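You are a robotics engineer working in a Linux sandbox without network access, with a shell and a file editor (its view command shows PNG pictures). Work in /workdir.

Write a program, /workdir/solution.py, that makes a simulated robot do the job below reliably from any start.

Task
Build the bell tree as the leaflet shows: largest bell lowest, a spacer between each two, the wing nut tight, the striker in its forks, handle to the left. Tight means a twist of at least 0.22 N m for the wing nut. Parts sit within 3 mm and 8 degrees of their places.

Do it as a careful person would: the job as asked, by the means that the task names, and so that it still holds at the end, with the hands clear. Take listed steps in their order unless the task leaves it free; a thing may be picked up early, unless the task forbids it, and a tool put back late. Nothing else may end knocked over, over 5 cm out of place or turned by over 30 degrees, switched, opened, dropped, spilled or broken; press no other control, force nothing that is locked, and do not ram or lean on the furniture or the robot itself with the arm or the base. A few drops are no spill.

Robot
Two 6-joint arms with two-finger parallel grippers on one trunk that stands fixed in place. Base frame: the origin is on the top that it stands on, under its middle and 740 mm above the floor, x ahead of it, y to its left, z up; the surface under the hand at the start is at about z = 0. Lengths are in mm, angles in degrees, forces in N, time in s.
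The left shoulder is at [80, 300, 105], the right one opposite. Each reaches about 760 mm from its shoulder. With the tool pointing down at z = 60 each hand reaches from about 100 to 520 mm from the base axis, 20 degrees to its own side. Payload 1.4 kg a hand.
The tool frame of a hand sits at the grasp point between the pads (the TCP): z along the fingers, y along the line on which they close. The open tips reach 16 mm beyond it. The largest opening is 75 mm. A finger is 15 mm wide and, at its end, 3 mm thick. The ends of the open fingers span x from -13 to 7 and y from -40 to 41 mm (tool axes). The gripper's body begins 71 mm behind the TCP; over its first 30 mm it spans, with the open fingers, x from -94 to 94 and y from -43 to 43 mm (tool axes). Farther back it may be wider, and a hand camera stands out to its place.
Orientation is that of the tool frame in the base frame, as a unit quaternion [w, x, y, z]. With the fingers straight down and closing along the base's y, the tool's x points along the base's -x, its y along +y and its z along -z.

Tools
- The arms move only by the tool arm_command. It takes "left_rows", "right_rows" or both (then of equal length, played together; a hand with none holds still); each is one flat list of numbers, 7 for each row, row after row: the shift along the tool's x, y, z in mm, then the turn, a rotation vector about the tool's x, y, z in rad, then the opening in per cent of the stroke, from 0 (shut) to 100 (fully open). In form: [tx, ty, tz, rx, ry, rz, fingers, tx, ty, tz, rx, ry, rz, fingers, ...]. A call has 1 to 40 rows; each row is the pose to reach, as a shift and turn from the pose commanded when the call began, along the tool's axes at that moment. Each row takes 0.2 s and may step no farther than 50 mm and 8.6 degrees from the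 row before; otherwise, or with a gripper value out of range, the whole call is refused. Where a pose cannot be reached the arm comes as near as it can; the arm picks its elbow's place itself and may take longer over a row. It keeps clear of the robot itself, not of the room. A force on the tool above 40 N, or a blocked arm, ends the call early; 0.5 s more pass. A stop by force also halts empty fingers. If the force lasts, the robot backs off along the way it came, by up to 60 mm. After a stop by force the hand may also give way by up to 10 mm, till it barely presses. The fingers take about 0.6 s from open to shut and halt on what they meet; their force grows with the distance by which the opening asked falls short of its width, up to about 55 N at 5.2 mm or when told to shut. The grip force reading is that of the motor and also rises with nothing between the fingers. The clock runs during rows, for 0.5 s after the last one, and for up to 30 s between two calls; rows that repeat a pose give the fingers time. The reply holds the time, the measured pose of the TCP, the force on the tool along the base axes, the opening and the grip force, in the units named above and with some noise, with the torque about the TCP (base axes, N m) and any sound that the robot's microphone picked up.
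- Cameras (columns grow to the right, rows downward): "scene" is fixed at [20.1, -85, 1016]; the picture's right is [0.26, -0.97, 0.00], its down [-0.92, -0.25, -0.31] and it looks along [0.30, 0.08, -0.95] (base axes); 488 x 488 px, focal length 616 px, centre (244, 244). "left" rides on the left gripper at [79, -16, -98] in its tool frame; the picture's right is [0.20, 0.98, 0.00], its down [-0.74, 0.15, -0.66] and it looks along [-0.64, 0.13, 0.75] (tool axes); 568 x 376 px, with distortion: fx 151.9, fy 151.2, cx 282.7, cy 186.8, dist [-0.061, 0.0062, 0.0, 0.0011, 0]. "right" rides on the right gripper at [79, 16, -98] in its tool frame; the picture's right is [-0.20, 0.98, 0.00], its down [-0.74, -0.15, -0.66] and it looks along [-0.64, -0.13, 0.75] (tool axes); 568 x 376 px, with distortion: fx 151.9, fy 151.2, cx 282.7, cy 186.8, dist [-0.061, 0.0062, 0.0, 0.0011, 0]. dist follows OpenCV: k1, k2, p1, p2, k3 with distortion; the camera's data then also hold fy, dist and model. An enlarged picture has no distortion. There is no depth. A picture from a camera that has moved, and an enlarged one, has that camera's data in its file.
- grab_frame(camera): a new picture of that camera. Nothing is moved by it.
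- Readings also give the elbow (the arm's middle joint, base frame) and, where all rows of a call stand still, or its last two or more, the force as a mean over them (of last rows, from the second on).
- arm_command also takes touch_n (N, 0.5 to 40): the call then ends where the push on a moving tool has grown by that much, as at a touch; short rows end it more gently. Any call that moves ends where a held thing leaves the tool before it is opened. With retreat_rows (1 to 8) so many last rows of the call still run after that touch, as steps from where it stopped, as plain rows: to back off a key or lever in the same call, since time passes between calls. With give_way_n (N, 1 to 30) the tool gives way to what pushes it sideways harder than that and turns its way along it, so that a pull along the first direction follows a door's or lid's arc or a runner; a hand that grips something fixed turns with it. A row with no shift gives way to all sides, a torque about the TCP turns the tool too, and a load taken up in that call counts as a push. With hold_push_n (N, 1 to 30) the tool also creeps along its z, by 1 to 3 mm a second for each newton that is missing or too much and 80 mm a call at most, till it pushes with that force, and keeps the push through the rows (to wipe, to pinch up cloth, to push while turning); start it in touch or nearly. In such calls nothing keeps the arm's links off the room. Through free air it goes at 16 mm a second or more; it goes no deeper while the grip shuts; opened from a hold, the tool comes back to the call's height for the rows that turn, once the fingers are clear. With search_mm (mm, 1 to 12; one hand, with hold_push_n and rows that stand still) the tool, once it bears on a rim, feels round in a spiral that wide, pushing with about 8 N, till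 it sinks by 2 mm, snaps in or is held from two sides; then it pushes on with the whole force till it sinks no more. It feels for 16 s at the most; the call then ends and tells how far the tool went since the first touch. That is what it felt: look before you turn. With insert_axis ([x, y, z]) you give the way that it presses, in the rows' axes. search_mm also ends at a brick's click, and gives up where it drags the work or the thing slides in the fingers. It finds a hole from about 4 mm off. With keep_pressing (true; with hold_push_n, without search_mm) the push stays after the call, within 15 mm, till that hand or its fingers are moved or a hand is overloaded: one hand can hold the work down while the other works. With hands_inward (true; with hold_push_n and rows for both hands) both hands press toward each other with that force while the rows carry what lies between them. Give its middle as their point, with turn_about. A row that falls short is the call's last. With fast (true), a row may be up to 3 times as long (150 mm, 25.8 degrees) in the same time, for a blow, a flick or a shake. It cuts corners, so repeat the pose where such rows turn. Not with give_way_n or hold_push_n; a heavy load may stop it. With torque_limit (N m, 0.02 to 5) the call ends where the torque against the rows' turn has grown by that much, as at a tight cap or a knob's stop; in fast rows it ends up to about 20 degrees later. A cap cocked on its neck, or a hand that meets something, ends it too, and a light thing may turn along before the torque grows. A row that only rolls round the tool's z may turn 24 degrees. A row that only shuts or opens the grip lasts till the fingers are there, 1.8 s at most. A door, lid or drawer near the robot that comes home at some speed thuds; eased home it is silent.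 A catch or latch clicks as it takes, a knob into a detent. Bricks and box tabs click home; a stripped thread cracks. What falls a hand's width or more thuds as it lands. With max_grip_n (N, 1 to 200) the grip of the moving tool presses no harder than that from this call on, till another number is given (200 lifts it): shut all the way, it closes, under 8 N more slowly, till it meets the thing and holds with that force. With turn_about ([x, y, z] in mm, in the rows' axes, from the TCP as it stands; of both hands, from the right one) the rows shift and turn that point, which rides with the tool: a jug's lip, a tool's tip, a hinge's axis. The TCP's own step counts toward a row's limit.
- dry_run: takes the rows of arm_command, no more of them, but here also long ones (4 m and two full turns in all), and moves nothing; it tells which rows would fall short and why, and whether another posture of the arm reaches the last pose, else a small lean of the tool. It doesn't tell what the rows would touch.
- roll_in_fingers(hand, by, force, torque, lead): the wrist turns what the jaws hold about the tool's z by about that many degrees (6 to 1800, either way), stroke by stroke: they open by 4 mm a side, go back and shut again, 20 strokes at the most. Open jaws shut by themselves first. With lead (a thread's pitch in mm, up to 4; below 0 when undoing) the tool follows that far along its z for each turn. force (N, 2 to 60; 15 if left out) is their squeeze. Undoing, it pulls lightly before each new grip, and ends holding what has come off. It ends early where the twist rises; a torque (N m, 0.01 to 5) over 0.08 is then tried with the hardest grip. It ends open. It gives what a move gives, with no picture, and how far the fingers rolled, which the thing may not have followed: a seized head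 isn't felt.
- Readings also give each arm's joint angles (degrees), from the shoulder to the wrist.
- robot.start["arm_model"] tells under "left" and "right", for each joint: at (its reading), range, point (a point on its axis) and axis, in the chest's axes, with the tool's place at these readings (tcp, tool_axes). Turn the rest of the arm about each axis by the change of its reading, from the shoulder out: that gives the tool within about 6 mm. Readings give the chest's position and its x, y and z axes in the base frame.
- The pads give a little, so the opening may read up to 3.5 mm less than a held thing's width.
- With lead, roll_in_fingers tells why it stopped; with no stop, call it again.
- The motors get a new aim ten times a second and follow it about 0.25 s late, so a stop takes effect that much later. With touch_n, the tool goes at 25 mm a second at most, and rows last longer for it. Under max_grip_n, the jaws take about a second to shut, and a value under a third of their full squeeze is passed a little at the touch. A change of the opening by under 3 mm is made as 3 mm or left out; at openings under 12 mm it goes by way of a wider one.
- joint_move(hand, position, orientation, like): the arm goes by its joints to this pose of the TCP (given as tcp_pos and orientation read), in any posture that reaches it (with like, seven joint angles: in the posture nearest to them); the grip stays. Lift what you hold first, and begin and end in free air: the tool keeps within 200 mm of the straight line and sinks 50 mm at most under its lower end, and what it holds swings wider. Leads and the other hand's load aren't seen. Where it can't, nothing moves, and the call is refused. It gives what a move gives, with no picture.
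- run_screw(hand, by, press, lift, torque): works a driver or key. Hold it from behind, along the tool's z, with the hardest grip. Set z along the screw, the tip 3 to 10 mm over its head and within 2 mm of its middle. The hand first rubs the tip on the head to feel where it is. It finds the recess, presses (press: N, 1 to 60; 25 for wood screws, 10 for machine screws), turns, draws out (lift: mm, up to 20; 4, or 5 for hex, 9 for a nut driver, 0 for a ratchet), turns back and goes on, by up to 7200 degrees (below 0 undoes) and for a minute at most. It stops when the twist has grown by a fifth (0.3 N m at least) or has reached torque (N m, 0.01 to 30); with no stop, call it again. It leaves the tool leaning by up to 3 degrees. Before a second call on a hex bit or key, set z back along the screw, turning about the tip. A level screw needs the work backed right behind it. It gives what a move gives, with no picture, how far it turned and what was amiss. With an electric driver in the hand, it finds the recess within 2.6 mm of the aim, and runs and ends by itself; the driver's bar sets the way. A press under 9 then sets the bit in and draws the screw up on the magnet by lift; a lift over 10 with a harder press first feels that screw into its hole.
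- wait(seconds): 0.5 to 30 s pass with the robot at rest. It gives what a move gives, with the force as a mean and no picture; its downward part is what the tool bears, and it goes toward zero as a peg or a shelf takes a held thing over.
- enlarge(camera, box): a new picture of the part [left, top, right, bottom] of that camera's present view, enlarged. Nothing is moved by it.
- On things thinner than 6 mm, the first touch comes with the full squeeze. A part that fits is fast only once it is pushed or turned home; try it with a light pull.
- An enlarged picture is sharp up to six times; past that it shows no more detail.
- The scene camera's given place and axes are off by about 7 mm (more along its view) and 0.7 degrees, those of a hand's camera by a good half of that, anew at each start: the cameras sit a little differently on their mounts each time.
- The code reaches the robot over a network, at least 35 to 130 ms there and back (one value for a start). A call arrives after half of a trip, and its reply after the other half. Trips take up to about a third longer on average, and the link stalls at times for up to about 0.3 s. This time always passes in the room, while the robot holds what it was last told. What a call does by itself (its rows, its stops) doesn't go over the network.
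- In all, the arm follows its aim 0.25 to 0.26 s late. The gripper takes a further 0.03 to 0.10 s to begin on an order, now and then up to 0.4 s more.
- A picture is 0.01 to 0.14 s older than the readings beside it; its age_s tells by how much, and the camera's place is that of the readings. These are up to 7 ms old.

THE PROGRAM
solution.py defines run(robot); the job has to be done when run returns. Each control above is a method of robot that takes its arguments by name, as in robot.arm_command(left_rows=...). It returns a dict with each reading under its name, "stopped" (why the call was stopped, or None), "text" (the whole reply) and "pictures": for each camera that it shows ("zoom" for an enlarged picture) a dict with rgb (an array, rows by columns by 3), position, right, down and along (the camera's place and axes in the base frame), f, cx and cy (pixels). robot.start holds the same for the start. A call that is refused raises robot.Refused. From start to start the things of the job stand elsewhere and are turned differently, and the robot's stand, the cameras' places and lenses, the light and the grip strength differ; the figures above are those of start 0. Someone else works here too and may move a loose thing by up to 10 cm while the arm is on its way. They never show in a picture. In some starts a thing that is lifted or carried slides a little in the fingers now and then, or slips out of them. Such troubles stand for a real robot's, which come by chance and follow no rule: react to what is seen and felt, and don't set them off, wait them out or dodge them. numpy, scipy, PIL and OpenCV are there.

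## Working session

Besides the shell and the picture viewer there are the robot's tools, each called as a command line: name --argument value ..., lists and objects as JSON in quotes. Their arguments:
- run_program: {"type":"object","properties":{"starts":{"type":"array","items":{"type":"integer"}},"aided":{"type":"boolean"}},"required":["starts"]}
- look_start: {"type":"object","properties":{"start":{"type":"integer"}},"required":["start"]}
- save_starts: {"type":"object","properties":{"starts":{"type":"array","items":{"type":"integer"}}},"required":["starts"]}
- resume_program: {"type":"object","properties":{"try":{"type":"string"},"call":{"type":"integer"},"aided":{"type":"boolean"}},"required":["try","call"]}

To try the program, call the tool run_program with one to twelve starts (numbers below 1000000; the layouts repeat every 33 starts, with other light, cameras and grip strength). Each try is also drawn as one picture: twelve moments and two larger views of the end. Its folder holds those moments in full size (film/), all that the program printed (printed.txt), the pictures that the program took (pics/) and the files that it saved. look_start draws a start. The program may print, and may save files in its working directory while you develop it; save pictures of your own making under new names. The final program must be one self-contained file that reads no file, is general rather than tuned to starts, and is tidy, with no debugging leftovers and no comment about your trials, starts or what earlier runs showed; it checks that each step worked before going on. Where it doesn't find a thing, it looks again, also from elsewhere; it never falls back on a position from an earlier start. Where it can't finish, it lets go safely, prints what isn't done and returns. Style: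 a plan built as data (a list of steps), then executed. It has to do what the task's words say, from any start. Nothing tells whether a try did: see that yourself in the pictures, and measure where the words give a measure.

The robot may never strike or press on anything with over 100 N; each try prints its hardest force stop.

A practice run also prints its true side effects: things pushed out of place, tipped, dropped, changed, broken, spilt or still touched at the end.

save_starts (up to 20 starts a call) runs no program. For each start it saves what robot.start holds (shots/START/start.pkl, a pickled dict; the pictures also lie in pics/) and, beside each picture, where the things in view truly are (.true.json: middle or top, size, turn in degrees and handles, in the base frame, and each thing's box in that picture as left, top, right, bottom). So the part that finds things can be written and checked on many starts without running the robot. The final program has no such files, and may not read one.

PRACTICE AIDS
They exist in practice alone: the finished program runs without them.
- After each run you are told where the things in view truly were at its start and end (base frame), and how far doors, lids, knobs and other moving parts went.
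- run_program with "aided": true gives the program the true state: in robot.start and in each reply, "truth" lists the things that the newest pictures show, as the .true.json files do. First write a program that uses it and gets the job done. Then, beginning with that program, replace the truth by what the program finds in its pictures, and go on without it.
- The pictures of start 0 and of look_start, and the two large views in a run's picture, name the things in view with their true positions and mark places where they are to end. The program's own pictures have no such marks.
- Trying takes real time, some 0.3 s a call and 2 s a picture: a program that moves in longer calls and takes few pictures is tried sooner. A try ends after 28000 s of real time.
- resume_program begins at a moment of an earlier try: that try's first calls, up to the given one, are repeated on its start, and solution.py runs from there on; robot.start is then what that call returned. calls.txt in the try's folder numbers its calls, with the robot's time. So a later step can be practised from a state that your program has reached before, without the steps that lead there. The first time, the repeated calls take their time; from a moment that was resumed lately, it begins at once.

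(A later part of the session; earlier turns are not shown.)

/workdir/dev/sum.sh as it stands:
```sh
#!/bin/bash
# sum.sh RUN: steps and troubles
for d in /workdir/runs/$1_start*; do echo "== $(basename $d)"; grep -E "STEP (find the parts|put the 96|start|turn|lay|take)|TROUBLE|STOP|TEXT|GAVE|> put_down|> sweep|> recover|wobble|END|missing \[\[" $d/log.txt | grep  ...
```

run_program --starts '[229,231,232,202,219,223,225,203,224,204,201,211]'

```text
start 229: the program ran to its end; ended at 1039 s after 724 calls; force stops 0; side effects: none; picture: runs/057_start229/film.png
truly, at the start (base frame, mm): bell tree stand middle [419.0, -249.0, 89.0], turned -61.0 degrees; cup bell middle [666.0, -256.0, 18.0], turned -40.0 degrees; spacer middle [278.0, -306.0, 5.0], turned 158.0 degrees; cup bell middle [285.0, 123.0, 17.0], turned -39.0 degrees; spacer middle [313.0, -128.0, 5.0], turned 84.0 degrees; cup bell middle [647.0, -425.0, 16.0], turned -55.0 degrees; spacer middle [267.0, -40.0, 5.0], turned -74.0 degrees; cup bell middle [370.0, -26.0, 15.0], turned -50.0 degrees; spacer middle [104.0, -140.0, 5.0], turned -37.0 degrees; cup bell middle [778.0, -324.0, 14.0], turned -33.0 degrees; spacer middle [226.0, 46.0, 5.0], turned -12.0 degrees; cup bell middle [555.0, -326.0, 13.0], turned -40.0 degrees; striker middle [366.0, -425.0, 7.0], turned -70.0 degrees; wing nut middle [246.0, -202.0, 9.0], turned 30.0 degrees; leaflet middle [706.0, 3.0, 133.0], turned -51.0 degrees
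truly, at the end (base frame, mm): bell tree stand middle [419.0, -249.0, 89.0], turned -61.0 degrees; cup bell middle [432.0, -243.0, 44.0], turned -81.0 degrees; spacer middle [431.0, -242.0, 129.0], turned 137.0 degrees; cup bell middle [431.0, -243.0, 65.0], turned -115.0 degrees; cup bell middle [431.0, -242.0, 87.0], turned -87.0 degrees; cup bell middle [431.0, -243.0, 109.0], turned -62.0 degrees; spacer middle [104.0, -140.0, 5.0], turned -37.0 degrees; cup bell middle [764.0, -260.0, 14.0], turned -34.0 degrees; cup bell middle [586.0, -402.0, 13.0], turned -18.0 degrees; striker middle [366.0, -425.0, 7.0], turned -70.0 degrees; wing nut middle [246.0, -202.0, 9.0], turned 30.0 degrees
Stopped: the fingers missed the 64 mm bell. Not done: put the 64 mm bell on the rod; put a spacer on the 64 mm bell; put the 56 mm bell on the rod; start the wing nut on the thread; turn the wing nut tight; lay the striker in its forks; slide the striker to the middle; take the hands away.

start 231: the program ran to its end; ended at 1828 s after 1254 calls; force stops 0; side effects: none; picture: runs/057_start231/film.png
truly, at the start (base frame, mm): bell tree stand middle [368.0, 7.0, 89.0], turned -159.0 degrees; cup bell middle [400.0, -170.0, 18.0], turned -91.0 degrees; spacer middle [152.0, 54.0, 5.0], turned -121.0 degrees; cup bell middle [427.0, 324.0, 17.0], turned -125.0 degrees; spacer middle [251.0, 159.0, 5.0], turned -77.0 degrees; cup bell middle [307.0, -288.0, 16.0], turned -7.0 degrees; spacer middle [323.0, 151.0, 5.0], turned 88.0 degrees; cup bell middle [426.0, 174.0, 15.0], turned 132.0 degrees; spacer middle [288.0, 333.0, 5.0], turned -54.0 degrees; cup bell middle [459.0, -291.0, 14.0], turned -70.0 degrees; spacer middle [110.0, 234.0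, 5.0], turned -125.0 degrees; cup bell middle [299.0, -172.0, 13.0], turned -81.0 degrees; striker middle [160.0, -180.0, 7.0], turned -106.0 degrees; wing nut middle [186.0, 219.0, 9.0], turned 178.0 degrees; leaflet middle [598.0, 23.0, 133.0], turned -89.0 degrees
truly, at the end (base frame, mm): bell tree stand middle [368.0, 6.0, 89.0], turned -159.0 degrees; cup bell middle [373.0, -6.0, 43.0], turned -68.0 degrees; cup bell middle [373.0, -6.0, 65.0], turned 173.0 degrees; cup bell middle [373.0, -6.0, 87.0], turned 18.0 degrees; spacer middle [373.0, -7.0, 129.0], turned 26.0 degrees; cup bell middle [373.0, -7.0, 109.0], turned 60.0 degrees; spacer middle [373.0, -6.0, 87.0], turned -137.0 degrees; cup bell middle [373.0, -7.0, 131.0], turned -42.0 degrees; cup bell middle [374.0, -6.0, 153.0], turned 15.0 degrees; striker middle [355.0, 58.0, 32.0], turned -159.0 degrees; wing nut middle [373.0, -6.0, 176.0], turned 142.0 degrees
The bell tree is built.

start 232: the program ran to its end; ended at 1777 s after 1204 calls; force stops 0; side effects: none; picture: runs/057_start232/film.png
truly, at the start (base frame, mm): bell tree stand middle [178.0, -12.0, 89.0], turned -123.0 degrees; cup bell middle [382.0, -53.0, 18.0], turned -53.0 degrees; spacer middle [267.0, 147.0, 5.0], turned -158.0 degrees; cup bell middle [332.0, 349.0, 17.0], turned -17.0 degrees; spacer middle [242.0, 195.0, 5.0], turned -85.0 degrees; cup bell middle [314.0, -289.0, 16.0], turned -91.0 degrees; spacer middle [196.0, 176.0, 5.0], turned -93.0 degrees; cup bell middle [350.0, 90.0, 15.0], turned -121.0 degrees; spacer middle [120.0, 172.0, 5.0], turned 67.0 degrees; cup bell middle [523.0, -296.0, 14.0], turned -78.0 degrees; spacer middle [149.0, 355.0, 5.0], turned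 -120.0 degrees; cup bell middle [378.0, -181.0, 13.0], turned -79.0 degrees; striker middle [237.0, -257.0, 7.0], turned -92.0 degrees; wing nut middle [336.0, 203.0, 9.0], turned -35.0 degrees; leaflet middle [623.0, 63.0, 133.0], turned -85.0 degrees
truly, at the end (base frame, mm): bell tree stand middle [178.0, -12.0, 89.0], turned -123.0 degrees; cup bell middle [190.0, -20.0, 43.0], turned -100.0 degrees; cup bell middle [190.0, -19.0, 65.0], turned -101.0 degrees; cup bell middle [189.0, -20.0, 87.0], turned -52.0 degrees; cup bell middle [189.0, -19.0, 109.0], turned 160.0 degrees; cup bell middle [189.0, -20.0, 131.0], turned -46.0 degrees; cup bell middle [189.0, -19.0, 153.0], turned -63.0 degrees; striker middle [138.0, 23.0, 32.0], turned -123.0 degrees; wing nut middle [190.0, -19.0, 176.0], turned -120.0 degrees
The bell tree is built.

start 202: the program ran to its end; ended at 1590 s after 1085 calls; force stops 0; side effects: none; picture: runs/057_start202/film.png
truly, at the start (base frame, mm): bell tree stand middle [399.0, -263.0, 89.0], turned 112.0 degrees; cup bell middle [587.0, -199.0, 18.0], turned -25.0 degrees; spacer middle [368.0, -93.0, 5.0], turned -63.0 degrees; cup bell middle [254.0, 90.0, 17.0], turned -27.0 degrees; cup bell middle [621.0, -402.0, 16.0], turned -40.0 degrees; spacer middle [318.0, -129.0, 5.0], turned -11.0 degrees; cup bell middle [340.0, -1.0, 15.0], turned -49.0 degrees; spacer middle [224.0, -1.0, 5.0], turned -2.0 degrees; cup bell middle [743.0, -298.0, 14.0], turned 30.0 degrees; spacer middle [93.0, -134.0, 5.0], turned -57.0 degrees; cup bell middle [550.0, -343.0, 13.0], turned -33.0 degrees; striker middle [526.0, -441.0, 7.0], turned -40.0 degrees; wing nut middle [213.0, -162.0, 9.0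], turned 141.0 degrees; leaflet middle [636.0, 46.0, 133.0], turned -35.0 degrees
truly, at the end (base frame, mm): bell tree stand middle [399.0, -263.0, 89.0], turned 112.0 degrees; cup bell middle [386.0, -268.0, 43.0], turned -48.0 degrees; cup bell middle [386.0, -268.0, 65.0], turned -40.0 degrees; cup bell middle [386.0, -268.0, 87.0], turned -58.0 degrees; cup bell middle [386.0, -267.0, 109.0], turned -47.0 degrees; cup bell middle [387.0, -268.0, 131.0], turned -25.0 degrees; cup bell middle [387.0, -267.0, 153.0], turned -93.0 degrees; striker middle [450.0, -250.0, 32.0], turned 112.0 degrees; wing nut middle [386.0, -268.0, 176.0], turned -168.0 degrees
The bell tree is built.

start 219: the program ran to its end; ended at 1920 s after 1325 calls; force stops 0; side effects: none; picture: runs/057_start219/film.png
truly, at the start (base frame, mm): bell tree stand middle [417.0, -154.0, 89.0], turned -150.0 degrees; cup bell middle [563.0, -254.0, 18.0], turned -46.0 degrees; spacer middle [296.0, -247.0, 5.0], turned -43.0 degrees; cup bell middle [157.0, 80.0, 17.0], turned -28.0 degrees; spacer middle [250.0, -137.0, 5.0], turned -45.0 degrees; cup bell middle [578.0, -434.0, 16.0], turned -43.0 degrees; spacer middle [90.0, -178.0, 5.0], turned -18.0 degrees; cup bell middle [318.0, 2.0, 15.0], turned -105.0 degrees; spacer middle [205.0, -75.0, 5.0], turned -44.0 degrees; cup bell middle [665.0, -300.0, 14.0], turned -42.0 degrees; spacer middle [122.0, -32.0, 5.0], turned -18.0 degrees; cup bell middle [517.0, -357.0, 13.0], turned -138.0 degrees; striker middle [353.0, -427.0, 7.0], turned -35.0 degrees; wing nut middle [286.0, -76.0, 9.0], turned 138.0 degrees; leaflet middle [554.0, 31.0, 133.0], turned -48.0 degrees
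truly, at the end (base frame, mm): bell tree stand middle [417.0, -154.0, 89.0], turned -150.0 degrees; cup bell middle [424.0, -166.0, 43.0], turned -36.0 degrees; cup bell middle [424.0, -166.0, 65.0], turned -99.0 degrees; cup bell middle [424.0, -166.0, 87.0], turned -15.0 degrees; cup bell middle [424.0, -166.0, 109.0], turned -94.0 degrees; cup bell middle [424.0, -166.0, 131.0], turned -47.0 degrees; cup bell middle [424.0, -166.0, 153.0], turned 141.0 degrees; striker middle [397.0, -106.0, 32.0], turned -150.0 degrees; wing nut middle [424.0, -166.0, 176.0], turned 21.0 degrees; leaflet middle [554.0, 31.0, 133.0], turned -48.0 degrees
The bell tree is built.

start 223: the program ran to its end; ended at 1756 s after 1163 calls; force stops 0; side effects: none; picture: runs/057_start223/film.png
truly, at the start (base frame, mm): bell tree stand middle [348.0, -11.0, 89.0], turned -124.0 degrees; cup bell middle [418.0, -192.0, 18.0], turned -85.0 degrees; spacer middle [157.0, 48.0, 5.0], turned -115.0 degrees; cup bell middle [385.0, 323.0, 17.0], turned -76.0 degrees; spacer middle [136.0, 164.0, 5.0], turned -164.0 degrees; cup bell middle [304.0, -272.0, 16.0], turned -85.0 degrees; spacer middle [117.0, 115.0, 5.0], turned 15.0 degrees; cup bell middle [382.0, 180.0, 15.0], turned 23.0 degrees; spacer middle [176.0, 325.0, 5.0], turned 118.0 degrees; cup bell middle [425.0, -330.0, 14.0], turned -101.0 degrees; spacer middle [171.0, 265.0, 5.0], turned -90.0 degrees; cup bell middle [311.0, -180.0, 13.0], turned -88.0 degrees; striker middle [134.0, -168.0, 7.0], turned -78.0 degrees; wing nut middle [280.0, 256.0, 9.0], turned 154.0 degrees; leaflet middle [631.0, 30.0, 133.0], turned -90.0 degrees
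truly, at the end (base frame, mm): bell tree stand middle [348.0, -11.0, 89.0], turned -124.0 degrees; cup bell middle [359.0, -18.0, 43.0], turned -40.0 degrees; cup bell middle [360.0, -18.0, 65.0], turned -127.0 degrees; cup bell middle [360.0, -18.0, 87.0], turned -45.0 degrees; cup bell middle [360.0, -19.0, 109.0], turned -36.0 degrees; cup bell middle [360.0, -18.0, 131.0], turned -82.0 degrees; cup bell middle [360.0, -19.0, 153.0], turned -70.0 degrees; striker middle [309.0, 25.0, 32.0], turned -125.0 degrees; wing nut middle [360.0, -18.0, 176.0], turned 47.0 degrees
The bell tree is built.

start 225: the program ran to its end; ended at 214 s after 94 calls; force stops 0; side effects: none; picture: runs/057_start225/film.png
truly, at the start (base frame, mm): bell tree stand middle [394.0, -294.0, 89.0], turned -141.0 degrees; cup bell middle [647.0, -230.0, 18.0], turned -61.0 degrees; spacer middle [324.0, -180.0, 5.0], turned -26.0 degrees; cup bell middle [250.0, 105.0, 17.0], turned -59.0 degrees; spacer middle [313.0, -55.0, 5.0], turned 47.0 degrees; cup bell middle [663.0, -448.0, 16.0], turned -45.0 degrees; spacer middle [164.0, -203.0, 5.0], turned -30.0 degrees; cup bell middle [421.0, -46.0, 15.0], turned -97.0 degrees; spacer middle [237.0, -74.0, 5.0], turned -26.0 degrees; cup bell middle [712.0, -348.0, 14.0], turned -49.0 degrees; cup bell middle [578.0, -351.0, 13.0], turned -29.0 degrees; striker middle [519.0, -459.0, 7.0], turned -19.0 degrees; wing nut middle [327.0, -111.0, 9.0], turned -69.0 degrees; leaflet middle [545.0, 81.0, 133.0], turned -48.0 degrees
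truly, at the end (base frame, mm): bell tree stand middle [394.0, -294.0, 89.0], turned -141.0 degrees; cup bell middle [745.0, -229.0, 18.0], turned -56.0 degrees; spacer middle [324.0, -180.0, 5.0], turned -26.0 degrees; cup bell middle [250.0, 105.0, 17.0], turned -59.0 degrees; spacer middle [313.0, -55.0, 5.0], turned 47.0 degrees; cup bell middle [663.0, -448.0, 16.0], turned -45.0 degrees; spacer middle [164.0, -203.0, 5.0], turned -30.0 degrees; cup bell middle [421.0, -46.0, 15.0], turned -97.0 degrees; spacer middle [237.0, -74.0, 5.0], turned -26.0 degrees; cup bell middle [712.0, -348.0, 14.0], turned -49.0 degrees; cup bell middle [578.0, -351.0, 13.0], turned -29.0 degrees; striker middle [519.0, -459.0, 7.0], turned -19.0 degrees; wing nut middle [327.0, -111.0, 9.0], turned -69.0 degrees; leaflet middle [545.0, 81.0, 133.0], turned -48.0 degrees
Stopped: no hand can get at the 96 mm bell. Not done: put the 96 mm bell on the rod; put a spacer on the 96 mm bell; put the 88 mm bell on the rod; put a spacer on the 88 mm bell; put the 80 mm bell on the rod; put a spacer on the 80 mm bell; put the 72 mm bell on the rod; put a spacer on the 72 mm bell; put the 64 mm bell on the rod; put a spacer on the 64 mm bell; put the 56 mm bell on the rod; start the wing nut on the thread; turn the wing nut tight; lay the striker in its forks; slide the striker to the middle; take the hands away.

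start 203: the program ran to its end; ended at 1649 s after 1062 calls; force stops 0; side effects: none; picture: runs/057_start203/film.png
truly, at the start (base frame, mm): bell tree stand middle [417.0, -190.0, 89.0], turned 38.0 degrees; cup bell middle [659.0, -252.0, 18.0], turned -62.0 degrees; spacer middle [233.0, -187.0, 5.0], turned -125.0 degrees; cup bell middle [210.0, 68.0, 17.0], turned -20.0 degrees; spacer middle [265.0, -124.0, 5.0], turned -41.0 degrees; cup bell middle [627.0, -400.0, 16.0], turned -49.0 degrees; spacer middle [265.0, -218.0, 5.0], turned -135.0 degrees; cup bell middle [336.0, 0.0, 15.0], turned -41.0 degrees; spacer middle [281.0, -59.0, 5.0], turned -31.0 degrees; cup bell middle [766.0, -311.0, 14.0], turned -46.0 degrees; spacer middle [65.0, -108.0, 5.0], turned -34.0 degrees; cup bell middle [544.0, -296.0, 13.0], turned -150.0 degrees; striker middle [571.0, -459.0, 7.0], turned -52.0 degrees; wing nut middle [326.0, -106.0, 11.0], turned -37.0 degrees; leaflet middle [674.0, 27.0, 133.0], turned -37.0 degrees
truly, at the end (base frame, mm): bell tree stand middle [417.0, -190.0, 89.0], turned 38.0 degrees; cup bell middle [409.0, -180.0, 43.0], turned -97.0 degrees; cup bell middle [409.0, -179.0, 65.0], turned -32.0 degrees; cup bell middle [409.0, -180.0, 87.0], turned -52.0 degrees; cup bell middle [409.0, -180.0, 109.0], turned -36.0 degrees; cup bell middle [409.0, -180.0, 131.0], turned -85.0 degrees; cup bell middle [409.0, -180.0, 153.0], turned 153.0 degrees; striker middle [443.0, -237.0, 32.0], turned 38.0 degrees; wing nut middle [409.0, -180.0, 176.0], turned 6.0 degrees
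The bell tree is built.

start 224: the program ran to its end; ended at 1847 s after 1257 calls; force stops 0; side effects: none; picture: runs/057_start224/film.png
truly, at the start (base frame, mm): bell tree stand middle [410.0, -224.0, 89.0], turned 38.0 degrees; cup bell middle [669.0, -231.0, 18.0], turned -44.0 degrees; spacer middle [317.0, -117.0, 5.0], turned -49.0 degrees; cup bell middle [283.0, 69.0, 17.0], turned -21.0 degrees; spacer middle [304.0, -167.0, 5.0], turned 64.0 degrees; cup bell middle [654.0, -431.0, 16.0], turned -46.0 degrees; spacer middle [143.0, -179.0, 5.0], turned -13.0 degrees; cup bell middle [388.0, -42.0, 15.0], turned 71.0 degrees; spacer middle [231.0, -42.0, 5.0], turned -49.0 degrees; cup bell middle [761.0, -294.0, 14.0], turned -28.0 degrees; spacer middle [86.0, -151.0, 5.0], turned -68.0 degrees; cup bell middle [587.0, -304.0, 13.0], turned -62.0 degrees; striker middle [456.0, -477.0, 7.0], turned -66.0 degrees; wing nut middle [241.0, -181.0, 11.0], turned -27.0 degrees; leaflet middle [649.0, 44.0, 133.0], turned -49.0 degrees
truly, at the end (base frame, mm): bell tree stand middle [410.0, -224.0, 89.0], turned 38.0 degrees; cup bell middle [402.0, -213.0, 43.0], turned -91.0 degrees; cup bell middle [402.0, -213.0, 65.0], turned -39.0 degrees; cup bell middle [402.0, -212.0, 87.0], turned -75.0 degrees; cup bell middle [401.0, -213.0, 109.0], turned 68.0 degrees; cup bell middle [402.0, -213.0, 131.0], turned -67.0 degrees; cup bell middle [402.0, -213.0, 153.0], turned -127.0 degrees; striker middle [437.0, -269.0, 32.0], turned 37.0 degrees; wing nut middle [402.0, -213.0, 176.0], turned -10.0 degrees
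The bell tree is built.

start 204: the program ran to its end; ended at 1589 s after 1090 calls; force stops 0; side effects: none; picture: runs/057_start204/film.png
truly, at the start (base frame, mm): bell tree stand middle [286.0, -2.0, 89.0], turned -17.0 degrees; cup bell middle [442.0, -178.0, 18.0], turned -105.0 degrees; spacer middle [190.0, 137.0, 5.0], turned -89.0 degrees; cup bell middle [485.0, 315.0, 17.0], turned -79.0 degrees; spacer middle [185.0, 199.0, 5.0], turned -88.0 degrees; cup bell middle [322.0, -288.0, 16.0], turned -90.0 degrees; spacer middle [113.0, 193.0, 5.0], turned -78.0 degrees; cup bell middle [406.0, 147.0, 15.0], turned -99.0 degrees; spacer middle [254.0, 157.0, 5.0], turned -90.0 degrees; cup bell middle [450.0, -329.0, 14.0], turned -128.0 degrees; spacer middle [316.0, 237.0, 5.0], turned 20.0 degrees; cup bell middle [317.0, -152.0, 13.0], turned -64.0 degrees; striker middle [133.0, -115.0, 7.0], turned -92.0 degrees; wing nut middle [327.0, 170.0, 11.0], turned -97.0 degrees; leaflet middle [615.0, -48.0, 133.0], turned -91.0 degrees
truly, at the end (base frame, mm): bell tree stand middle [286.0, -2.0, 89.0], turned -17.0 degrees; cup bell middle [290.0, 11.0, 43.0], turned -78.0 degrees; cup bell middle [290.0, 11.0, 65.0], turned -162.0 degrees; cup bell middle [290.0, 11.0, 87.0], turned -43.0 degrees; cup bell middle [290.0, 12.0, 109.0], turned -165.0 degrees; cup bell middle [290.0, 11.0, 131.0], turned -78.0 degrees; spacer middle [290.0, 11.0, 66.0], turned -60.0 degrees; cup bell middle [290.0, 11.0, 153.0], turned -20.0 degrees; striker middle [265.0, -50.0, 32.0], turned -17.0 degrees; wing nut middle [290.0, 11.0, 176.0], turned -43.0 degrees
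The bell tree is built.

start 201: the program ran to its end; ended at 1520 s after 1046 calls; force stops 0; side effects: none; picture: runs/057_start201/film.png
truly, at the start (base frame, mm): bell tree stand middle [377.0, -280.0, 89.0], turned -5.0 degrees; cup bell middle [621.0, -293.0, 18.0], turned -37.0 degrees; spacer middle [225.0, -332.0, 5.0], turned -72.0 degrees; cup bell middle [164.0, -4.0, 17.0], turned -31.0 degrees; cup bell middle [552.0, -472.0, 16.0], turned -50.0 degrees; spacer middle [168.0, -124.0, 5.0], turned -9.0 degrees; cup bell middle [256.0, -78.0, 15.0], turned -28.0 degrees; cup bell middle [698.0, -395.0, 14.0], turned -23.0 degrees; spacer middle [107.0, -193.0, 5.0], turned -42.0 degrees; cup bell middle [498.0, -394.0, 13.0], turned -46.0 degrees; striker middle [351.0, -541.0, 7.0], turned -82.0 degrees; wing nut middle [237.0, -189.0, 11.0], turned -17.0 degrees; leaflet middle [505.0, 30.0, 133.0], turned -54.0 degrees
truly, at the end (base frame, mm): bell tree stand middle [377.0, -280.0, 89.0], turned -5.0 degrees; cup bell middle [378.0, -267.0, 43.0], turned -51.0 degrees; cup bell middle [378.0, -267.0, 65.0], turned -95.0 degrees; cup bell middle [378.0, -266.0, 87.0], turned -51.0 degrees; cup bell middle [379.0, -267.0, 109.0], turned -23.0 degrees; cup bell middle [379.0, -267.0, 131.0], turned -72.0 degrees; cup bell middle [379.0, -267.0, 153.0], turned -56.0 degrees; striker middle [365.0, -332.0, 32.0], turned -4.0 degrees; wing nut middle [378.0, -267.0, 176.0], turned 8.0 degrees; leaflet middle [505.0, 30.0, 133.0], turned -54.0 degrees
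The bell tree is built.

start 211: the program ran to its end; ended at 1642 s after 1122 calls; force stops 0; side effects: none; picture: runs/057_start211/film.png
truly, at the start (base frame, mm): bell tree stand middle [305.0, 23.0, 89.0], turned -11.0 degrees; cup bell middle [436.0, -148.0, 18.0], turned -78.0 degrees; spacer middle [126.0, 117.0, 5.0], turned 78.0 degrees; cup bell middle [334.0, 386.0, 17.0], turned -92.0 degrees; spacer middle [233.0, 180.0, 5.0], turned -93.0 degrees; cup bell middle [306.0, -289.0, 16.0], turned -91.0 degrees; spacer middle [356.0, 273.0, 5.0], turned -113.0 degrees; cup bell middle [316.0, 191.0, 15.0], turned -72.0 degrees; spacer middle [132.0, 277.0, 5.0], turned -114.0 degrees; cup bell middle [415.0, -271.0, 14.0], turned -88.0 degrees; spacer middle [258.0, 311.0, 5.0], turned -71.0 degrees; cup bell middle [301.0, -131.0, 13.0], turned -84.0 degrees; striker middle [205.0, -186.0, 7.0], turned -73.0 degrees; wing nut middle [416.0, 168.0, 11.0], turned -121.0 degrees; leaflet middle [613.0, 109.0, 133.0], turned -88.0 degrees
truly, at the end (base frame, mm): bell tree stand middle [305.0, 23.0, 89.0], turned -11.0 degrees; cup bell middle [307.0, 36.0, 43.0], turned -44.0 degrees; cup bell middle [307.0, 36.0, 65.0], turned -140.0 degrees; cup bell middle [307.0, 36.0, 87.0], turned -60.0 degrees; spacer middle [307.0, 35.0, 129.0], turned 167.0 degrees; cup bell middle [307.0, 36.0, 109.0], turned -129.0 degrees; cup bell middle [307.0, 35.0, 131.0], turned -60.0 degrees; spacer middle [307.0, 36.0, 108.0], turned 178.0 degrees; cup bell middle [307.0, 35.0, 153.0], turned -57.0 degrees; striker middle [287.0, -27.0, 32.0], turned -11.0 degrees; wing nut middle [307.0, 36.0, 176.0], turned 127.0 degrees; leaflet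 middle [613.0, 109.0, 133.0], turned -88.0 degrees
The bell tree is built.
```

```bash
cd /workdir; dev/sum.sh 057 | grep -v "torque grew\|wobble\|^   (x\|STEP" | cut -c1-140; sed -n '/STEP put the 64/,$p' runs/057_start229/log.txt | cut -c1-165 | head -70
```

```text
== 057_start201
546 703s > put_down right
1046 1520s END cpu 335
== 057_start202
485 656s > sweep 64 mm bell<[ 745.  -298.4   -0.8] y-0 t0> right <[ 745.4 -297.9   48.3] y130 t105> [-52.  39.   0.]
666 873s > put_down left
1017 1502s > put_down right
1085 1590s END cpu 352
== 057_start203
474 689s  TEXT right hand out of reach, approached as far as the  arm can: row 1 (row 1: the arm would meet the robot's body; shor
510 725s > sweep 64 mm bell<[ 773.5 -312.8    0.8] y-0 t0> right <[ 773.9 -312.6   50. ] y121 t105> [-45.1  46.8   0. ]
1062 1649s END cpu 333
== 057_start204
1090 1589s END cpu 349
== 057_start211
605 807s > put_down left
700 930s > put_down left
1122 1642s END cpu 350
== 057_start219
600 785s  TEXT right hand out of reach, approached as far as the  arm can: row 15 (row 15: the arm would meet the robot's body; sh
616 796s > put_down right
691 894s  STOP stopped in row 5 (right hand): the held thing left the tool; the commanded pose is now the
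691 894s TROUBLE in take the right hand was stopped 0.82/172 0.80/178
747 967s  STOP stopped in row 5 (left hand): the held thing left the tool; the commanded pose is now the 
747 967s TROUBLE in take the left hand was stopped 0.86/348 0.81/331
749 969s  STOP stopped (left hand): the held thing left the tool; the commanded pose is now the measured 
817 1081s > put_down left
850 1128s > put_down right
1241 1794s > put_down right
1325 1920s END cpu 404
== 057_start223
463 661s  TEXT right hand out of reach, approached as far as the  arm can: row 1 (row 1: the arm would meet the other arm; short b
469 671s TROUBLE in enter the stand was not where it had been 
583 826s > put_down left
743 1030s > put_down left
1163 1756s END cpu 357
== 057_start224
674 889s > sweep 64 mm bell<[ 762.8 -297.2    0.7] y0 t0> right <[ 763.2 -296.8   49.8] y122 t105> [-46.2  45.8   0. ]
1165 1714s  STOP stopped in row 14 (right hand): the held thing left the tool; the commanded pose is now th
1257 1847s END cpu 340
== 057_start225
94 214s GAVE UP no hand can get at the 96 mm bell
94 214s END cpu 114
== 057_start229
536 718s > sweep 64 mm bell<[ 786.3 -327.6    0.8] y0 t0> right <[ 785.1 -335.    52.3] y97 t100> [-30.3  57.5   0. ]
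550 744s > sweep 64 mm bell<[ 760.2 -287.6    6.7] y0 t1> right <[ 758.  -288.1   55. ] y119 t100> [-18.   17.4   0. ]
581 805s TROUBLE in take the fingers missed the 64 mm bell 0.95/186 0.92/165
609 852s TROUBLE in take the fingers missed the 64 mm bell 0.77/156 0.76/159
642 903s TROUBLE in take the fingers missed the 64 mm bell 0.94/183 0.92/164
666 944s TROUBLE in take the fingers missed the 64 mm bell 0.78/157 0.82/165
693 986s  STOP stopped in row 3 (right hand): the held thing left the tool; the commanded pose is now the
693 986s TROUBLE in take the fingers missed the 64 mm bell 0.76/151 0.85/170
718 1028s TROUBLE in take the fingers missed the 64 mm bell 0.95/177 0.93/162
723 1035s GAVE UP the fingers missed the 64 mm bell
724 1039s END cpu 337
== 057_start231
644 863s > put_down left
795 1040s > put_down left
799 1051s  STOP stopped in row 3 (left hand): the arm was blocked (forearm on something outside); the comm
802 1055s  STOP stopped in row 2 (left hand): the arm was blocked (forearm on something outside); the comm
827 1087s > put_down left
857 1132s > put_down right
1254 1828s END cpu 370
== 057_start232
573 832s > put_down left
1204 1777s END cpu 405
536 718s STEP put the 64 mm bell on the rod
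536 718s > sweep 64 mm bell<[ 786.3 -327.6    0.8] y0 t0> right <[ 785.1 -335.    52.3] y97 t100> [-30.3  57.5   0. ]
544 736s   inspect -> 64 mm bell<[ 785.5 -328.7    7. ] y0 t1> 0.99/111 
544 736s  confirm right 64 mm bell<[ 785.5 -328.7    7. ] y0 t1> -> True  
547 740s  move z58 off [ 0.4 -0.2  1.1] 0.4 deg op 61.80 F [1.3 0.1 0.3]
548 743s  move z53 off [  7.7 -10.2   2.9] 2.8 deg op 61.60 F [ 4.3 -1.4  0.4]
549 744s  move z81 off [ -1.6  -3.6 -23.6] 1.8 deg op 61.80 F [-1.3  0.3 -1.1]
550 744s   inspect -> 64 mm bell<[ 760.2 -287.6    6.7] y0 t1> 0.94/91 
550 744s  confirm right 64 mm bell<[ 760.2 -287.6    6.7] y0 t1> -> True  
550 744s > sweep 64 mm bell<[ 760.2 -287.6    6.7] y0 t1> right <[ 758.  -288.1   55. ] y119 t100> [-18.   17.4   0. ]
553 752s   inspect -> 64 mm bell<[ 761.7 -284.7    5.4] y0 t1> 0.98/113 
553 752s  confirm right 64 mm bell<[ 761.7 -284.7    5.4] y0 t1> -> True  
555 754s  move z53 off [-0.1 -0.8 -0.6] 0.4 deg op 61.80 F [ 4.5 -0.4  0.2]
556 756s  move z48 off [ 3.7 -8.1  3.3] 2.3 deg op 61.80 F [ 6.7 -1.2 -0.8]
557 758s  move z76 off [ -0.6  -1.  -15.1] 1.2 deg op 61.80 F [-0.9  0.2 -1.2]
558 758s   inspect -> 64 mm bell<[ 751.2 -274.8    6.7] y0 t1> 0.97/90 
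558 758s  confirm right 64 mm bell<[ 751.2 -274.8    6.7] y0 t1> -> True  
558 758s > take 64 mm bell<[ 751.2 -274.8    6.7] y0 t1> right lean 55 turned 350 bank 23 short 0 at [ 0.   0.  22.5]
562 785s   inspect -> 64 mm bell<[ 750.1 -274.1    6.4] y0 t1> 0.97/148 
562 785s  confirm right 64 mm bell<[ 750.1 -274.1    6.4] y0 t1> -> True  
566 790s  move z45 off [ 0.2 -0.  -2. ] 0.2 deg op 30.80 F [-2.5  0.5  0.1]
567 790s  refit bell moved [ 1.7 -3.   0.4] turn [ 0.2 -0.  -0. ] 0.95/186
571 794s  move z36 off [ 0.5 -0.5  2.1] 0.4 deg op 30.80 F [ 2.6 -0.4  2.4]
572 794s  refit bell moved [-0.4 -0.5 -0.3] turn [-0.1  0.1 -0. ] 0.92/165
579 802s  move z33 off [1.4 0.2 1.7] 0.7 deg op 30.80 F [-1.3 -0.5  1.4]
581 805s TROUBLE in take the fingers missed the 64 mm bell 0.95/186 0.92/165
581 805s > recover
586 812s  move z79 off [  1.1  -0.4 -10.4] 0.8 deg op 20.20 F [ 1.9  0.5 -0.6]
586 812s > take 64 mm bell<[ 751.4 -277.6    6.5] y-0 t1> right lean 55 turned 30 bank -23 short 0 at [ 0.   0.  22.5]
592 834s   inspect -> 64 mm bell<[ 751.1 -270.6    5.2] y-0 t0> 0.92/154 
592 834s  confirm right 64 mm bell<[ 751.1 -270.6    5.2] y-0 t0> -> True  
594 836s  move z44 off [ 0.  -0.6  0.5] 0.3 deg op 31.30 F [-7.5  0.1 -0.8]
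595 836s  refit bell moved [1.1 0.4 0.6] turn [ 0.2 -0.1 -0. ] 0.77/156
599 841s  move z35 off [ 0.3 -0.8  1.5] 0.2 deg op 31.30 F [-4.3 -1.   0.5]
600 841s  refit bell moved [1.1 3.  0.6] turn [-0.  -0.1 -0. ] 0.76/159
607 848s  move z33 off [ 0.2 -0.6  2.4] 0.5 deg op 31.30 F [-0.7  0.5  0.6]
609 852s TROUBLE in take the fingers missed the 64 mm bell 0.77/156 0.76/159
609 852s > recover
614 859s  move z80 off [  0.2   0.2 -27.6] 1.8 deg op 19.70 F [ 5.7  0.  -0.5]
614 859s > take 64 mm bell<[ 753.4 -267.2    6.4] y-0 t1> right lean 55 turned 350 bank 23 short 0 at [ 0.   0.  22.5]
621 881s   inspect -> 64 mm bell<[ 754.  -271.5    5.9] y-0 t1> 0.97/145 
621 881s  confirm right 64 mm bell<[ 754.  -271.5    5.9] y-0 t1> -> True  
628 889s  move z44 off [ 1.1 -1.1  2.4] 0.2 deg op 30.50 F [0.6 1.  0. ]
629 889s  refit bell moved [ 1.2 -2.7  0.4] turn [ 0.1 -0.2 -0. ] 0.94/183
632 892s  move z36 off [-1.  -0.2  2.1] 0.2 deg op 30.50 F [-0.3  1.   0.8]
633 892s  refit bell moved [ 1.   0.  -0.1] turn [-0.   0.1  0. ] 0.92/164
640 900s  move z33 off [0.6 0.6 2.6] 0.7 deg op 30.50 F [1.  0.1 1. ]
642 903s TROUBLE in take the fingers missed the 64 mm bell 0.94/183 0.92/164
642 903s > recover
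647 910s  move z80 off [ -2.2  -0.3 -25.5] 2.5 deg op 19.70 F [ 1.3  0.1 -0.9]
647 910s > take 64 mm bell<[ 756.2 -274.2    6.2] y-0 t1> right lean 55 turned 40 bank -32 short 0 at [ 0.   0.  22.5]
651 928s   inspect -> 64 mm bell<[ 754.8 -264.7    6.5] y-0 t1> 0.86/133 
651 928s  confirm right 64 mm bell<[ 754.8 -264.7    6.5] y-0 t1> -> True  
653 931s  move z45 off [ 0.  -1.5  1.8] 0.3 deg op 30.50 F [-6.   0.5 -0.1]
654 931s  refit bell moved [ 0.8 -0.5 -0.8] turn [-0.   0.2  0. ] 0.78/157
656 933s  move z36 off [0.5 0.9 0.3] 0.0 deg op 30.50 F [-6.9 -0.6  0.8]
657 933s  refit bell moved [0.9 0.4 0. ] turn [ 0.  -0.1 -0. ] 0.82/165
664 940s  move z33 off [ 0.7 -0.5  2.7] 0.3 deg op 30.50 F [-5.1  0.6  2. ]
666 944s TROUBLE in take the fingers missed the 64 mm bell 0.78/157 0.82/165
666 944s > recover
671 950s  move z82 off [ -4.9   4.  -42.9] 4.3 deg op 15.10 F [-3.9  0.  -1.9]
671 950s > take 64 mm bell<[ 756.5 -264.8    5.7] y-0 t1> right lean 55 turned 50 bank -32 short 0 at [ 0.   0.  22.5]
675 968s   inspect -> 64 mm bell<[ 760.1 -274.7    6.6] y-0 t1> 0.88/148 
675 968s  confirm right 64 mm bell<[ 760.1 -274.7    6.6] y-0 t1> -> True  
677 970s  move z45 off [-0.8 -1.7 -0.5] 0.4 deg op 31.10 F [-7.8  0.7  0.8]
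678 970s  refit bell moved [ 1.4 -0.2 -0.5] turn [ 0.   0.1 -0. ] 0.76/151
683 976s  move z36 off [-0.6  0.3  1.6] 0.3 deg op 31.10 F [ 0.1 -1.7  1.1]
684 976s  refit bell moved [0.5 4.  0. ] turn [ 0.2  0.  -0. ] 0.85/170
691 983s  move z34 off [1.4 0.4 2.6] 0.4 deg op 31.10 F [-2.8  0.4  1.8]
693 986s  STOP stopped in row 3 (right hand): the held thing left the tool; the commanded pose is now the
```

```bash
cd /workdir && sed -n '/SURVEY/,$p' runs/057_start225/log.txt | cut -c1-165 | head -40
```

```text
62 92s SURVEY 3 missing [] stand <[ 394.3 -293.3    0. ] y-141 t0>
63 92s guess_leaflet -> <[475.  10.   0.] y-50 t0>  
63 92s STEP put the 96 mm bell on the rod
63 92s > take 96 mm bell<[ 651.  -226.3   -2. ] y-0 t0> right lean 50 turned 10 bank 0 short 0 at [ 0.   0.  30.5]
66 109s   inspect -> None 0.09/9 
66 109s  confirm right 96 mm bell<[ 651.  -226.3   -2. ] y-0 t0> -> False  
67 113s > scan right
69 113s  inspect -> 96 mm bell<[ 756.9 -223.2    9.8] y0 t0> 0.87/133 
69 113s scan -> view  
69 113s SURVEY 1 missing [] stand <[ 394.3 -293.3    0. ] y-141 t0>
70 128s > recover
74 133s > recover
78 151s > recover
82 170s > recover
86 188s > recover
90 201s > recover
94 214s GAVE UP no hand can get at the 96 mm bell
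94 214s STEP 
94 214s STEP 
94 214s END cpu 114
```

View /workdir/runs/057_start229/film.png

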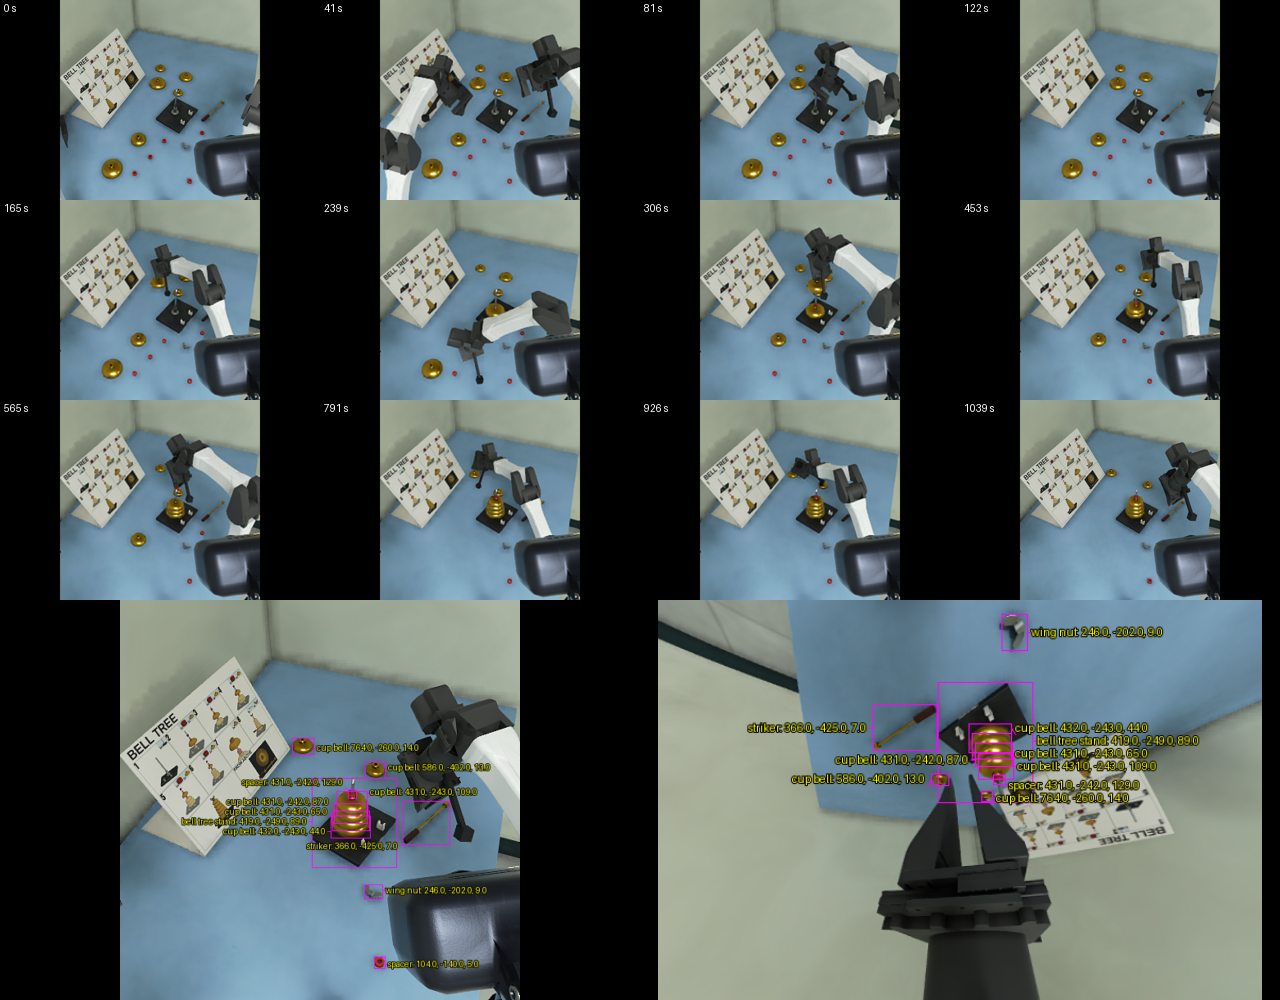

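```bash
cd /workdir && sed -n '/STEP start the wing/,/> enter/p' runs/057_start231/log.txt | grep -v "refit\|inspect" | cut -c1-175 | head -60; grep -A3 "^799 \|^802 " runs/057_start231/stops.txt | cut -c1-400 | head -12
```

```text
749 997s STEP start the wing nut on the thread
752 997s > take nut<[187.2 209.4   8.8] y-2 t92> left lean -40 turned 0 bank 0 short 0 at [ 0.   0.  16.5]
758 1008s  confirm left nut<[183.1 208.    8.6] y-1 t88> -> False  
765 1008s > take nut<[183.1 208.    8.6] y-1 t88> left lean -40 turned 180 bank 0 short 0 at [ 0.   0.  16.5]
772 1020s  confirm left nut<[185.1 209.9   7.8] y-2 t90> -> False  
777 1020s > take nut<[185.1 209.9   7.8] y-2 t90> left lean 34 turned 180 bank 0 short 0 at [ 0.   0.  16.5]
783 1028s  confirm left nut<[185.8 207.2   8.3] y-2 t89> -> True  
788 1032s  move z26 off [-0.5  0.8 -1.3] 0.2 deg op 60.50 F [1.7 0.7 0.9]
790 1034s  move z10 off [ 0.  -1.1 -1.4] 1.0 deg op 60.50 F [0.1 1.2 0.9]
792 1036s  move z4 off [0.1 0.5 0.6] 0.3 deg op 60.50 F [2.1 2.  1.1]
794 1040s  move z49 off [ 0.6 -0.1 -1.7] 0.4 deg op 40.90 F [ 0.8  0.3 -2.4]
795 1040s  sight_held -> True 0.85/339 0.86/349 0.86/319 
795 1040s > put_down left
799 1051s  STOP stopped in row 3 (left hand): the arm was blocked (forearm on something outside); the comm
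799 1051s    AT <[218.5 -10.3  68.7] y-161 t149> q [ 43.9  20.1 104.   54.9  57.1  68.1] F [1.3 2.2 2.3] op 40.90
799 1051s  move z27 off [ 29.8 -26.6  27.7] 11.0 deg op 40.90 F [1.3 2.2 2.3]
802 1055s  STOP stopped in row 2 (left hand): the arm was blocked (forearm on something outside); the comm
802 1055s    AT <[218.6  -2.3  67.1] y-160 t149> q [ 42.8  19.  106.   54.5  57.1  68.2] F [0.7 1.6 1.9] op 40.90
802 1055s  move z16 off [ 32.9 -19.3  37.2] 10.9 deg op 40.90 seat [143.6 -55.2  42.1] F [0.7 1.6 1.9]
806 1060s  move z60 off [17.7  8.1 13.6] 3.9 deg op 61.00 F [0.  6.8 2.7]
807 1060s  confirm left nut<[207.6   8.8   0. ] y102 t0> -> False  
808 1065s > scan left
810 1065s scan -> view  
810 1065s SURVEY 1 missing [] stand <[371.7   7.9   0. ] y-159 t0>
810 1065s > take nut<[263.4  33.2  11.9] y-56 t124> left lean -15 turned 0 bank 0 short 0 at [ 0.   0.  16.5]
814 1072s  confirm left nut<[262.2  37.6  15.3] y-55 t125> -> True  
815 1075s  move z27 off [1.3 1.7 0.3] 0.4 deg op 61.00 F [ 1.  -2.3  0.3]
819 1078s  move z11 off [ 0.5  0.9 -1.3] 0.5 deg op 61.00 F [ 0.5 -1.5 -1.6]
824 1083s  move z5 off [-0.2  0.6 -0.6] 0.3 deg op 61.00 F [ 0.4 -2.3  2.7]
826 1087s  move z50 off [-0.2  1.6 -1.7] 0.2 deg op 41.20 F [-1.2  0.6 -2. ]
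827 1087s  sight_held -> True 0.90/237 0.89/257 0.86/219 
827 1087s > put_down left
830 1095s  move z17 off [ 0.7 -0.4  0.1] 0.6 deg op 41.20 F [-0.3 -0.6  1. ]
835 1100s  move z6 off [0.4 0.6 0.5] 0.2 deg op 41.20 seat [154.  -74.6   9.9] F [ 0.7 -2.5  0. ]
838 1104s  move z50 off [ 0.9  0.4 -1.8] 0.1 deg op 61.30 F [ 0.9  0.5 -1.4]
839 1104s  confirm left nut<[204.3   6.3   9.8] y26 t91> -> False  
839 1104s > take nut<[204.3   6.3   9.8] y26 t91> right lean 42 turned 180 bank 0 short 0 at [ 0.   0.  16.5]
844 1116s  confirm right nut<[205.4   5.9   7.9] y26 t90> -> True  
845 1118s  move z26 off [-0.9  1.5 -0.4] 0.6 deg op 60.80 F [ 0.1 -0.7  1.2]
848 1121s  move z10 off [-0.8 -1.4 -0.8] 0.4 deg op 60.80 F [ 0.3 -0.6  1.7]
854 1127s  move z4 off [ 0.4 -0.6  0.2] 0.5 deg op 60.50 F [ 0.  -3.2  4.2]
856 1132s  move z49 off [-1.2 -0.6 -1.8] 0.3 deg op 40.30 F [ 0.9  0.  -2.4]
857 1132s  sight_held -> True 0.90/353 0.92/362 0.95/349 
857 1132s > put_down right
862 1142s  move z25 off [-0.4 -0.8  1.6] 0.3 deg op 40.30 F [-0.1 -3.7  0. ]
869 1150s  move z14 off [-1.2 -1.   1.4] 0.4 deg op 40.30 seat [154.9 -67.1   5.4] F [-0.1 -1.9  1.9]
872 1154s  move z58 off [-3.5  5.7 -2.4] 1.7 deg op 61.30 F [ 0.6 -0.8 -1.8]
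873 1154s  confirm right nut<[207.2   2.8   4.4] y83 t0> -> True  
873 1154s > take nut<[207.2   2.8   4.4] y83 t0> left lean 45 turned 180 bank 0 short 0 at [0.  0.  5.5]
878 1167s  confirm left nut<[204.9   3.9   1.6] y82 t1> -> True  
879 1170s  move z30 off [-0.9  0.3 -0.1] 0.5 deg op 37.20 F [ 0.1 -0.1  2. ]
881 1172s  move z12 off [-1.6 -0.2 -1.4] 0.5 deg op 37.20 F [0.6 0.  1.7]
884 1175s  move z6 off [-0.1  0.8 -0.1] 0.3 deg op 37.20 F [2.9 0.1 3.2]
886 1178s  move z51 off [ 1.7  2.2 -0.6] 0.2 deg op 15.70 F [-1.2 -0.6 -2.2]
887 1178s  sight_held -> True 0.84/189 0.88/213 0.82/162 
887 1178s > enter left 6.10
799 t: 1050.9
left_tcp_pos: [214.5, -21.2, 73.5]
left_orientation: [-0.23, -0.199, 0.938, -0.165]
left_ft_force: [1.3, 2.2, 2.3]
--
802 t: 1054.8
left_tcp_pos: [214.9, -13.1, 71.8]
left_orientation: [-0.231, -0.21, 0.936, -0.164]
left_ft_force: [0.7, 1.6, 1.9]
```

```bash
cd /workdir && sed -n '/STEP start the wing/,/> enter/p' runs/057_start219/log.txt | grep -v "refit\|inspect\|sight_held" | cut -c1-175 | head -70;  grep -B8 -A3 "not where it had been" runs/057_start223/log.txt | cut -c1-160
```

```text
728 936s STEP start the wing nut on the thread
728 936s > take nut<[279.6 -79.   10.8] y-42 t91> left lean 42 turned 180 bank 0 short 0 at [ 0.   0.  16.5]
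731 946s  confirm left nut<[278.6 -83.1   9.7] y-42 t90> -> True  
735 952s  move z28 off [ 0.8  1.7 -0.5] 0.5 deg op 60.90 F [ 1.7 -1.8  1.3]
741 958s  move z12 off [0.9 0.1 2. ] 0.3 deg op 60.90 F [ 0.  -0.5 -2.2]
745 962s  move z6 off [-0.5  0.5 -0.4] 0.5 deg op 60.90 F [-2.5  1.4  1.1]
747 967s  STOP stopped in row 5 (left hand): the held thing left the tool; the commanded pose is now the 
747 967s    AT <[294.7 -64.6  61.1] y49 t138> q [ 45.8  33.9  78.3  64.7  45.5 -84.3] F [-0.7  0.2 -1.8] op 34.10
747 967s TROUBLE in take the left hand was stopped 0.86/348 0.81/331
747 967s > recover
749 969s  STOP stopped (left hand): the held thing left the tool; the commanded pose is now the measured 
754 980s > scan left
756 980s scan -> view  
758 989s > scan right
761 989s scan -> view  
762 995s > scan right
766 995s scan -> view  cpu 3
768 1006s > scan left
773 1006s scan -> view  cpu 3
775 1016s > scan right
777 1016s scan -> view  
779 1024s > scan left
782 1024s scan -> view  
784 1034s > scan right
785 1034s scan -> view  
786 1040s > scan right
788 1040s scan -> view  
790 1048s > scan left
792 1048s scan -> view  
793 1054s > scan left
796 1054s scan -> view  
796 1054s SURVEY 10 missing [] stand <[ 420.5 -154.2    0. ] y-150 t0>
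796 1054s > take nut<[299.2 -86.2  11.1] y-63 t124> left lean 15 turned 180 bank 0 short 0 at [ 0.   0.  16.5]
800 1062s  confirm left nut<[298.7 -82.7  13.9] y-63 t123> -> True  
802 1065s  move z25 off [-0.2  0.3 -1.7] 0.2 deg op 60.10 F [ 1.7 -1.  -0.2]
805 1068s  move z9 off [-0.1 -1.1 -1.2] 0.5 deg op 60.10 F [ 0.3 -0.8  1.7]
813 1076s  move z3 off [-0.2  1.2  2.1] 0.2 deg op 60.10 F [ 2.  -3.9  4.2]
816 1081s  move z48 off [-0.1 -1.3 -3.6] 0.8 deg op 41.10 F [-1.1  0.4 -1.5]
817 1081s > put_down left
824 1094s  move z20 off [-1.2 -0.2  1.3] 0.5 deg op 41.10 F [ 0.8 -0.7 -1.4]
829 1100s  move z9 off [-0.3  0.1 -0. ] 0.4 deg op 41.10 seat [  46.3 -156.1    9.4] F [-0.8  1.   0.1]
832 1104s  move z53 off [ 1.1 -1.5 -1.3] 0.4 deg op 61.20 F [ 0.3  0.3 -0.9]
833 1104s  confirm left nut<[308.  -50.8   9.5] y123 t88> -> True  
833 1104s > take nut<[308.  -50.8   9.5] y123 t88> right lean 42 turned 180 bank 0 short 0 at [ 0.   0.  16.5]
837 1113s  confirm right nut<[309.5 -49.9  10.2] y123 t90> -> True  
838 1115s  move z28 off [-0.9  0.3 -0. ] 0.9 deg op 61.40 F [-0.1  0.6  2.3]
844 1121s  move z11 off [-1.8  0.4 -1.1] 0.8 deg op 61.40 F [ 0.7 -0.2 -1.8]
847 1124s  move z6 off [-0.6  0.   0.5] 0.2 deg op 61.20 F [-2.3 -2.5  7.9]
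849 1128s  move z51 off [-1.4 -0.6 -5.9] 0.3 deg op 40.30 F [-0.1  0.  -1.9]
850 1128s > put_down right
853 1138s  move z24 off [-0.7  0.1 -1.5] 0.7 deg op 40.30 F [-0.5 -3.   0.2]
854 1139s  move z6 off [ 0.5 -1.7 12. ] 1.0 deg op 40.30 seat [  55.1 -157.6    6.8] F [-0.5  0.2  8.7]
857 1143s  move z57 off [-0.7 -1.6 -2.6] 0.8 deg op 61.20 F [ 0.3  0.9 -0.4]
858 1143s  confirm right nut<[299.7 -57.9   5.9] y-117 t2> -> True  
858 1143s > take nut<[299.7 -57.9   5.9] y-117 t2> right lean 45 turned 180 bank 0 short 0 at [0.  0.  5.5]
860 1150s  confirm right nut<[303.2 -59.9   2.5] y-117 t1> -> True  
861 1152s  move z31 off [-1.  -1.1  0.8] 0.6 deg op 37.20 F [-0.6 -0.4  1.9]
863 1154s  move z13 off [-1.1  0.1  0.1] 0.3 deg op 37.20 F [0.8 0.  1.3]
866 1157s  move z7 off [ 0.2 -0.7 -0.4] 0.3 deg op 37.20 F [-0.2 -0.7  1. ]
868 1160s  move z52 off [-1.   1.1 -4. ] 0.2 deg op 15.60 F [-0.1 -0.3 -2.7]
869 1160s > enter right 70.06
462 656s  sight_held -> True 0.93/74 0.91/72 1.00/51 
462 656s > enter right -7.40
463 661s  TEXT right hand out of reach, approached as far as the  arm can: row 1 (row 1: the arm would meet the other arm; short by 5.0 mm and 1.0
465 662s   refit spacer moved [ 0.   0.  -0.1] turn [-0.1 -0.  -0. ] 1.00/39
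465 662s  sight_held -> True 1.00/39 
467 662s  sight_near -> None 0.00/0 0.00/0 
467 662s  > find_again right
469 671s   fit_stand -> fit<[354.5 -12.5   0.2] y-124 t0> 0.81/273 0.80/271 0.79/178 
469 671s TROUBLE in enter the stand was not where it had been 
469 671s > recover
473 677s > enter right -7.52
476 683s   refit spacer moved [-0.2  0.   0.5] turn [-0.5  1.2  0.4] 0.92/47
```

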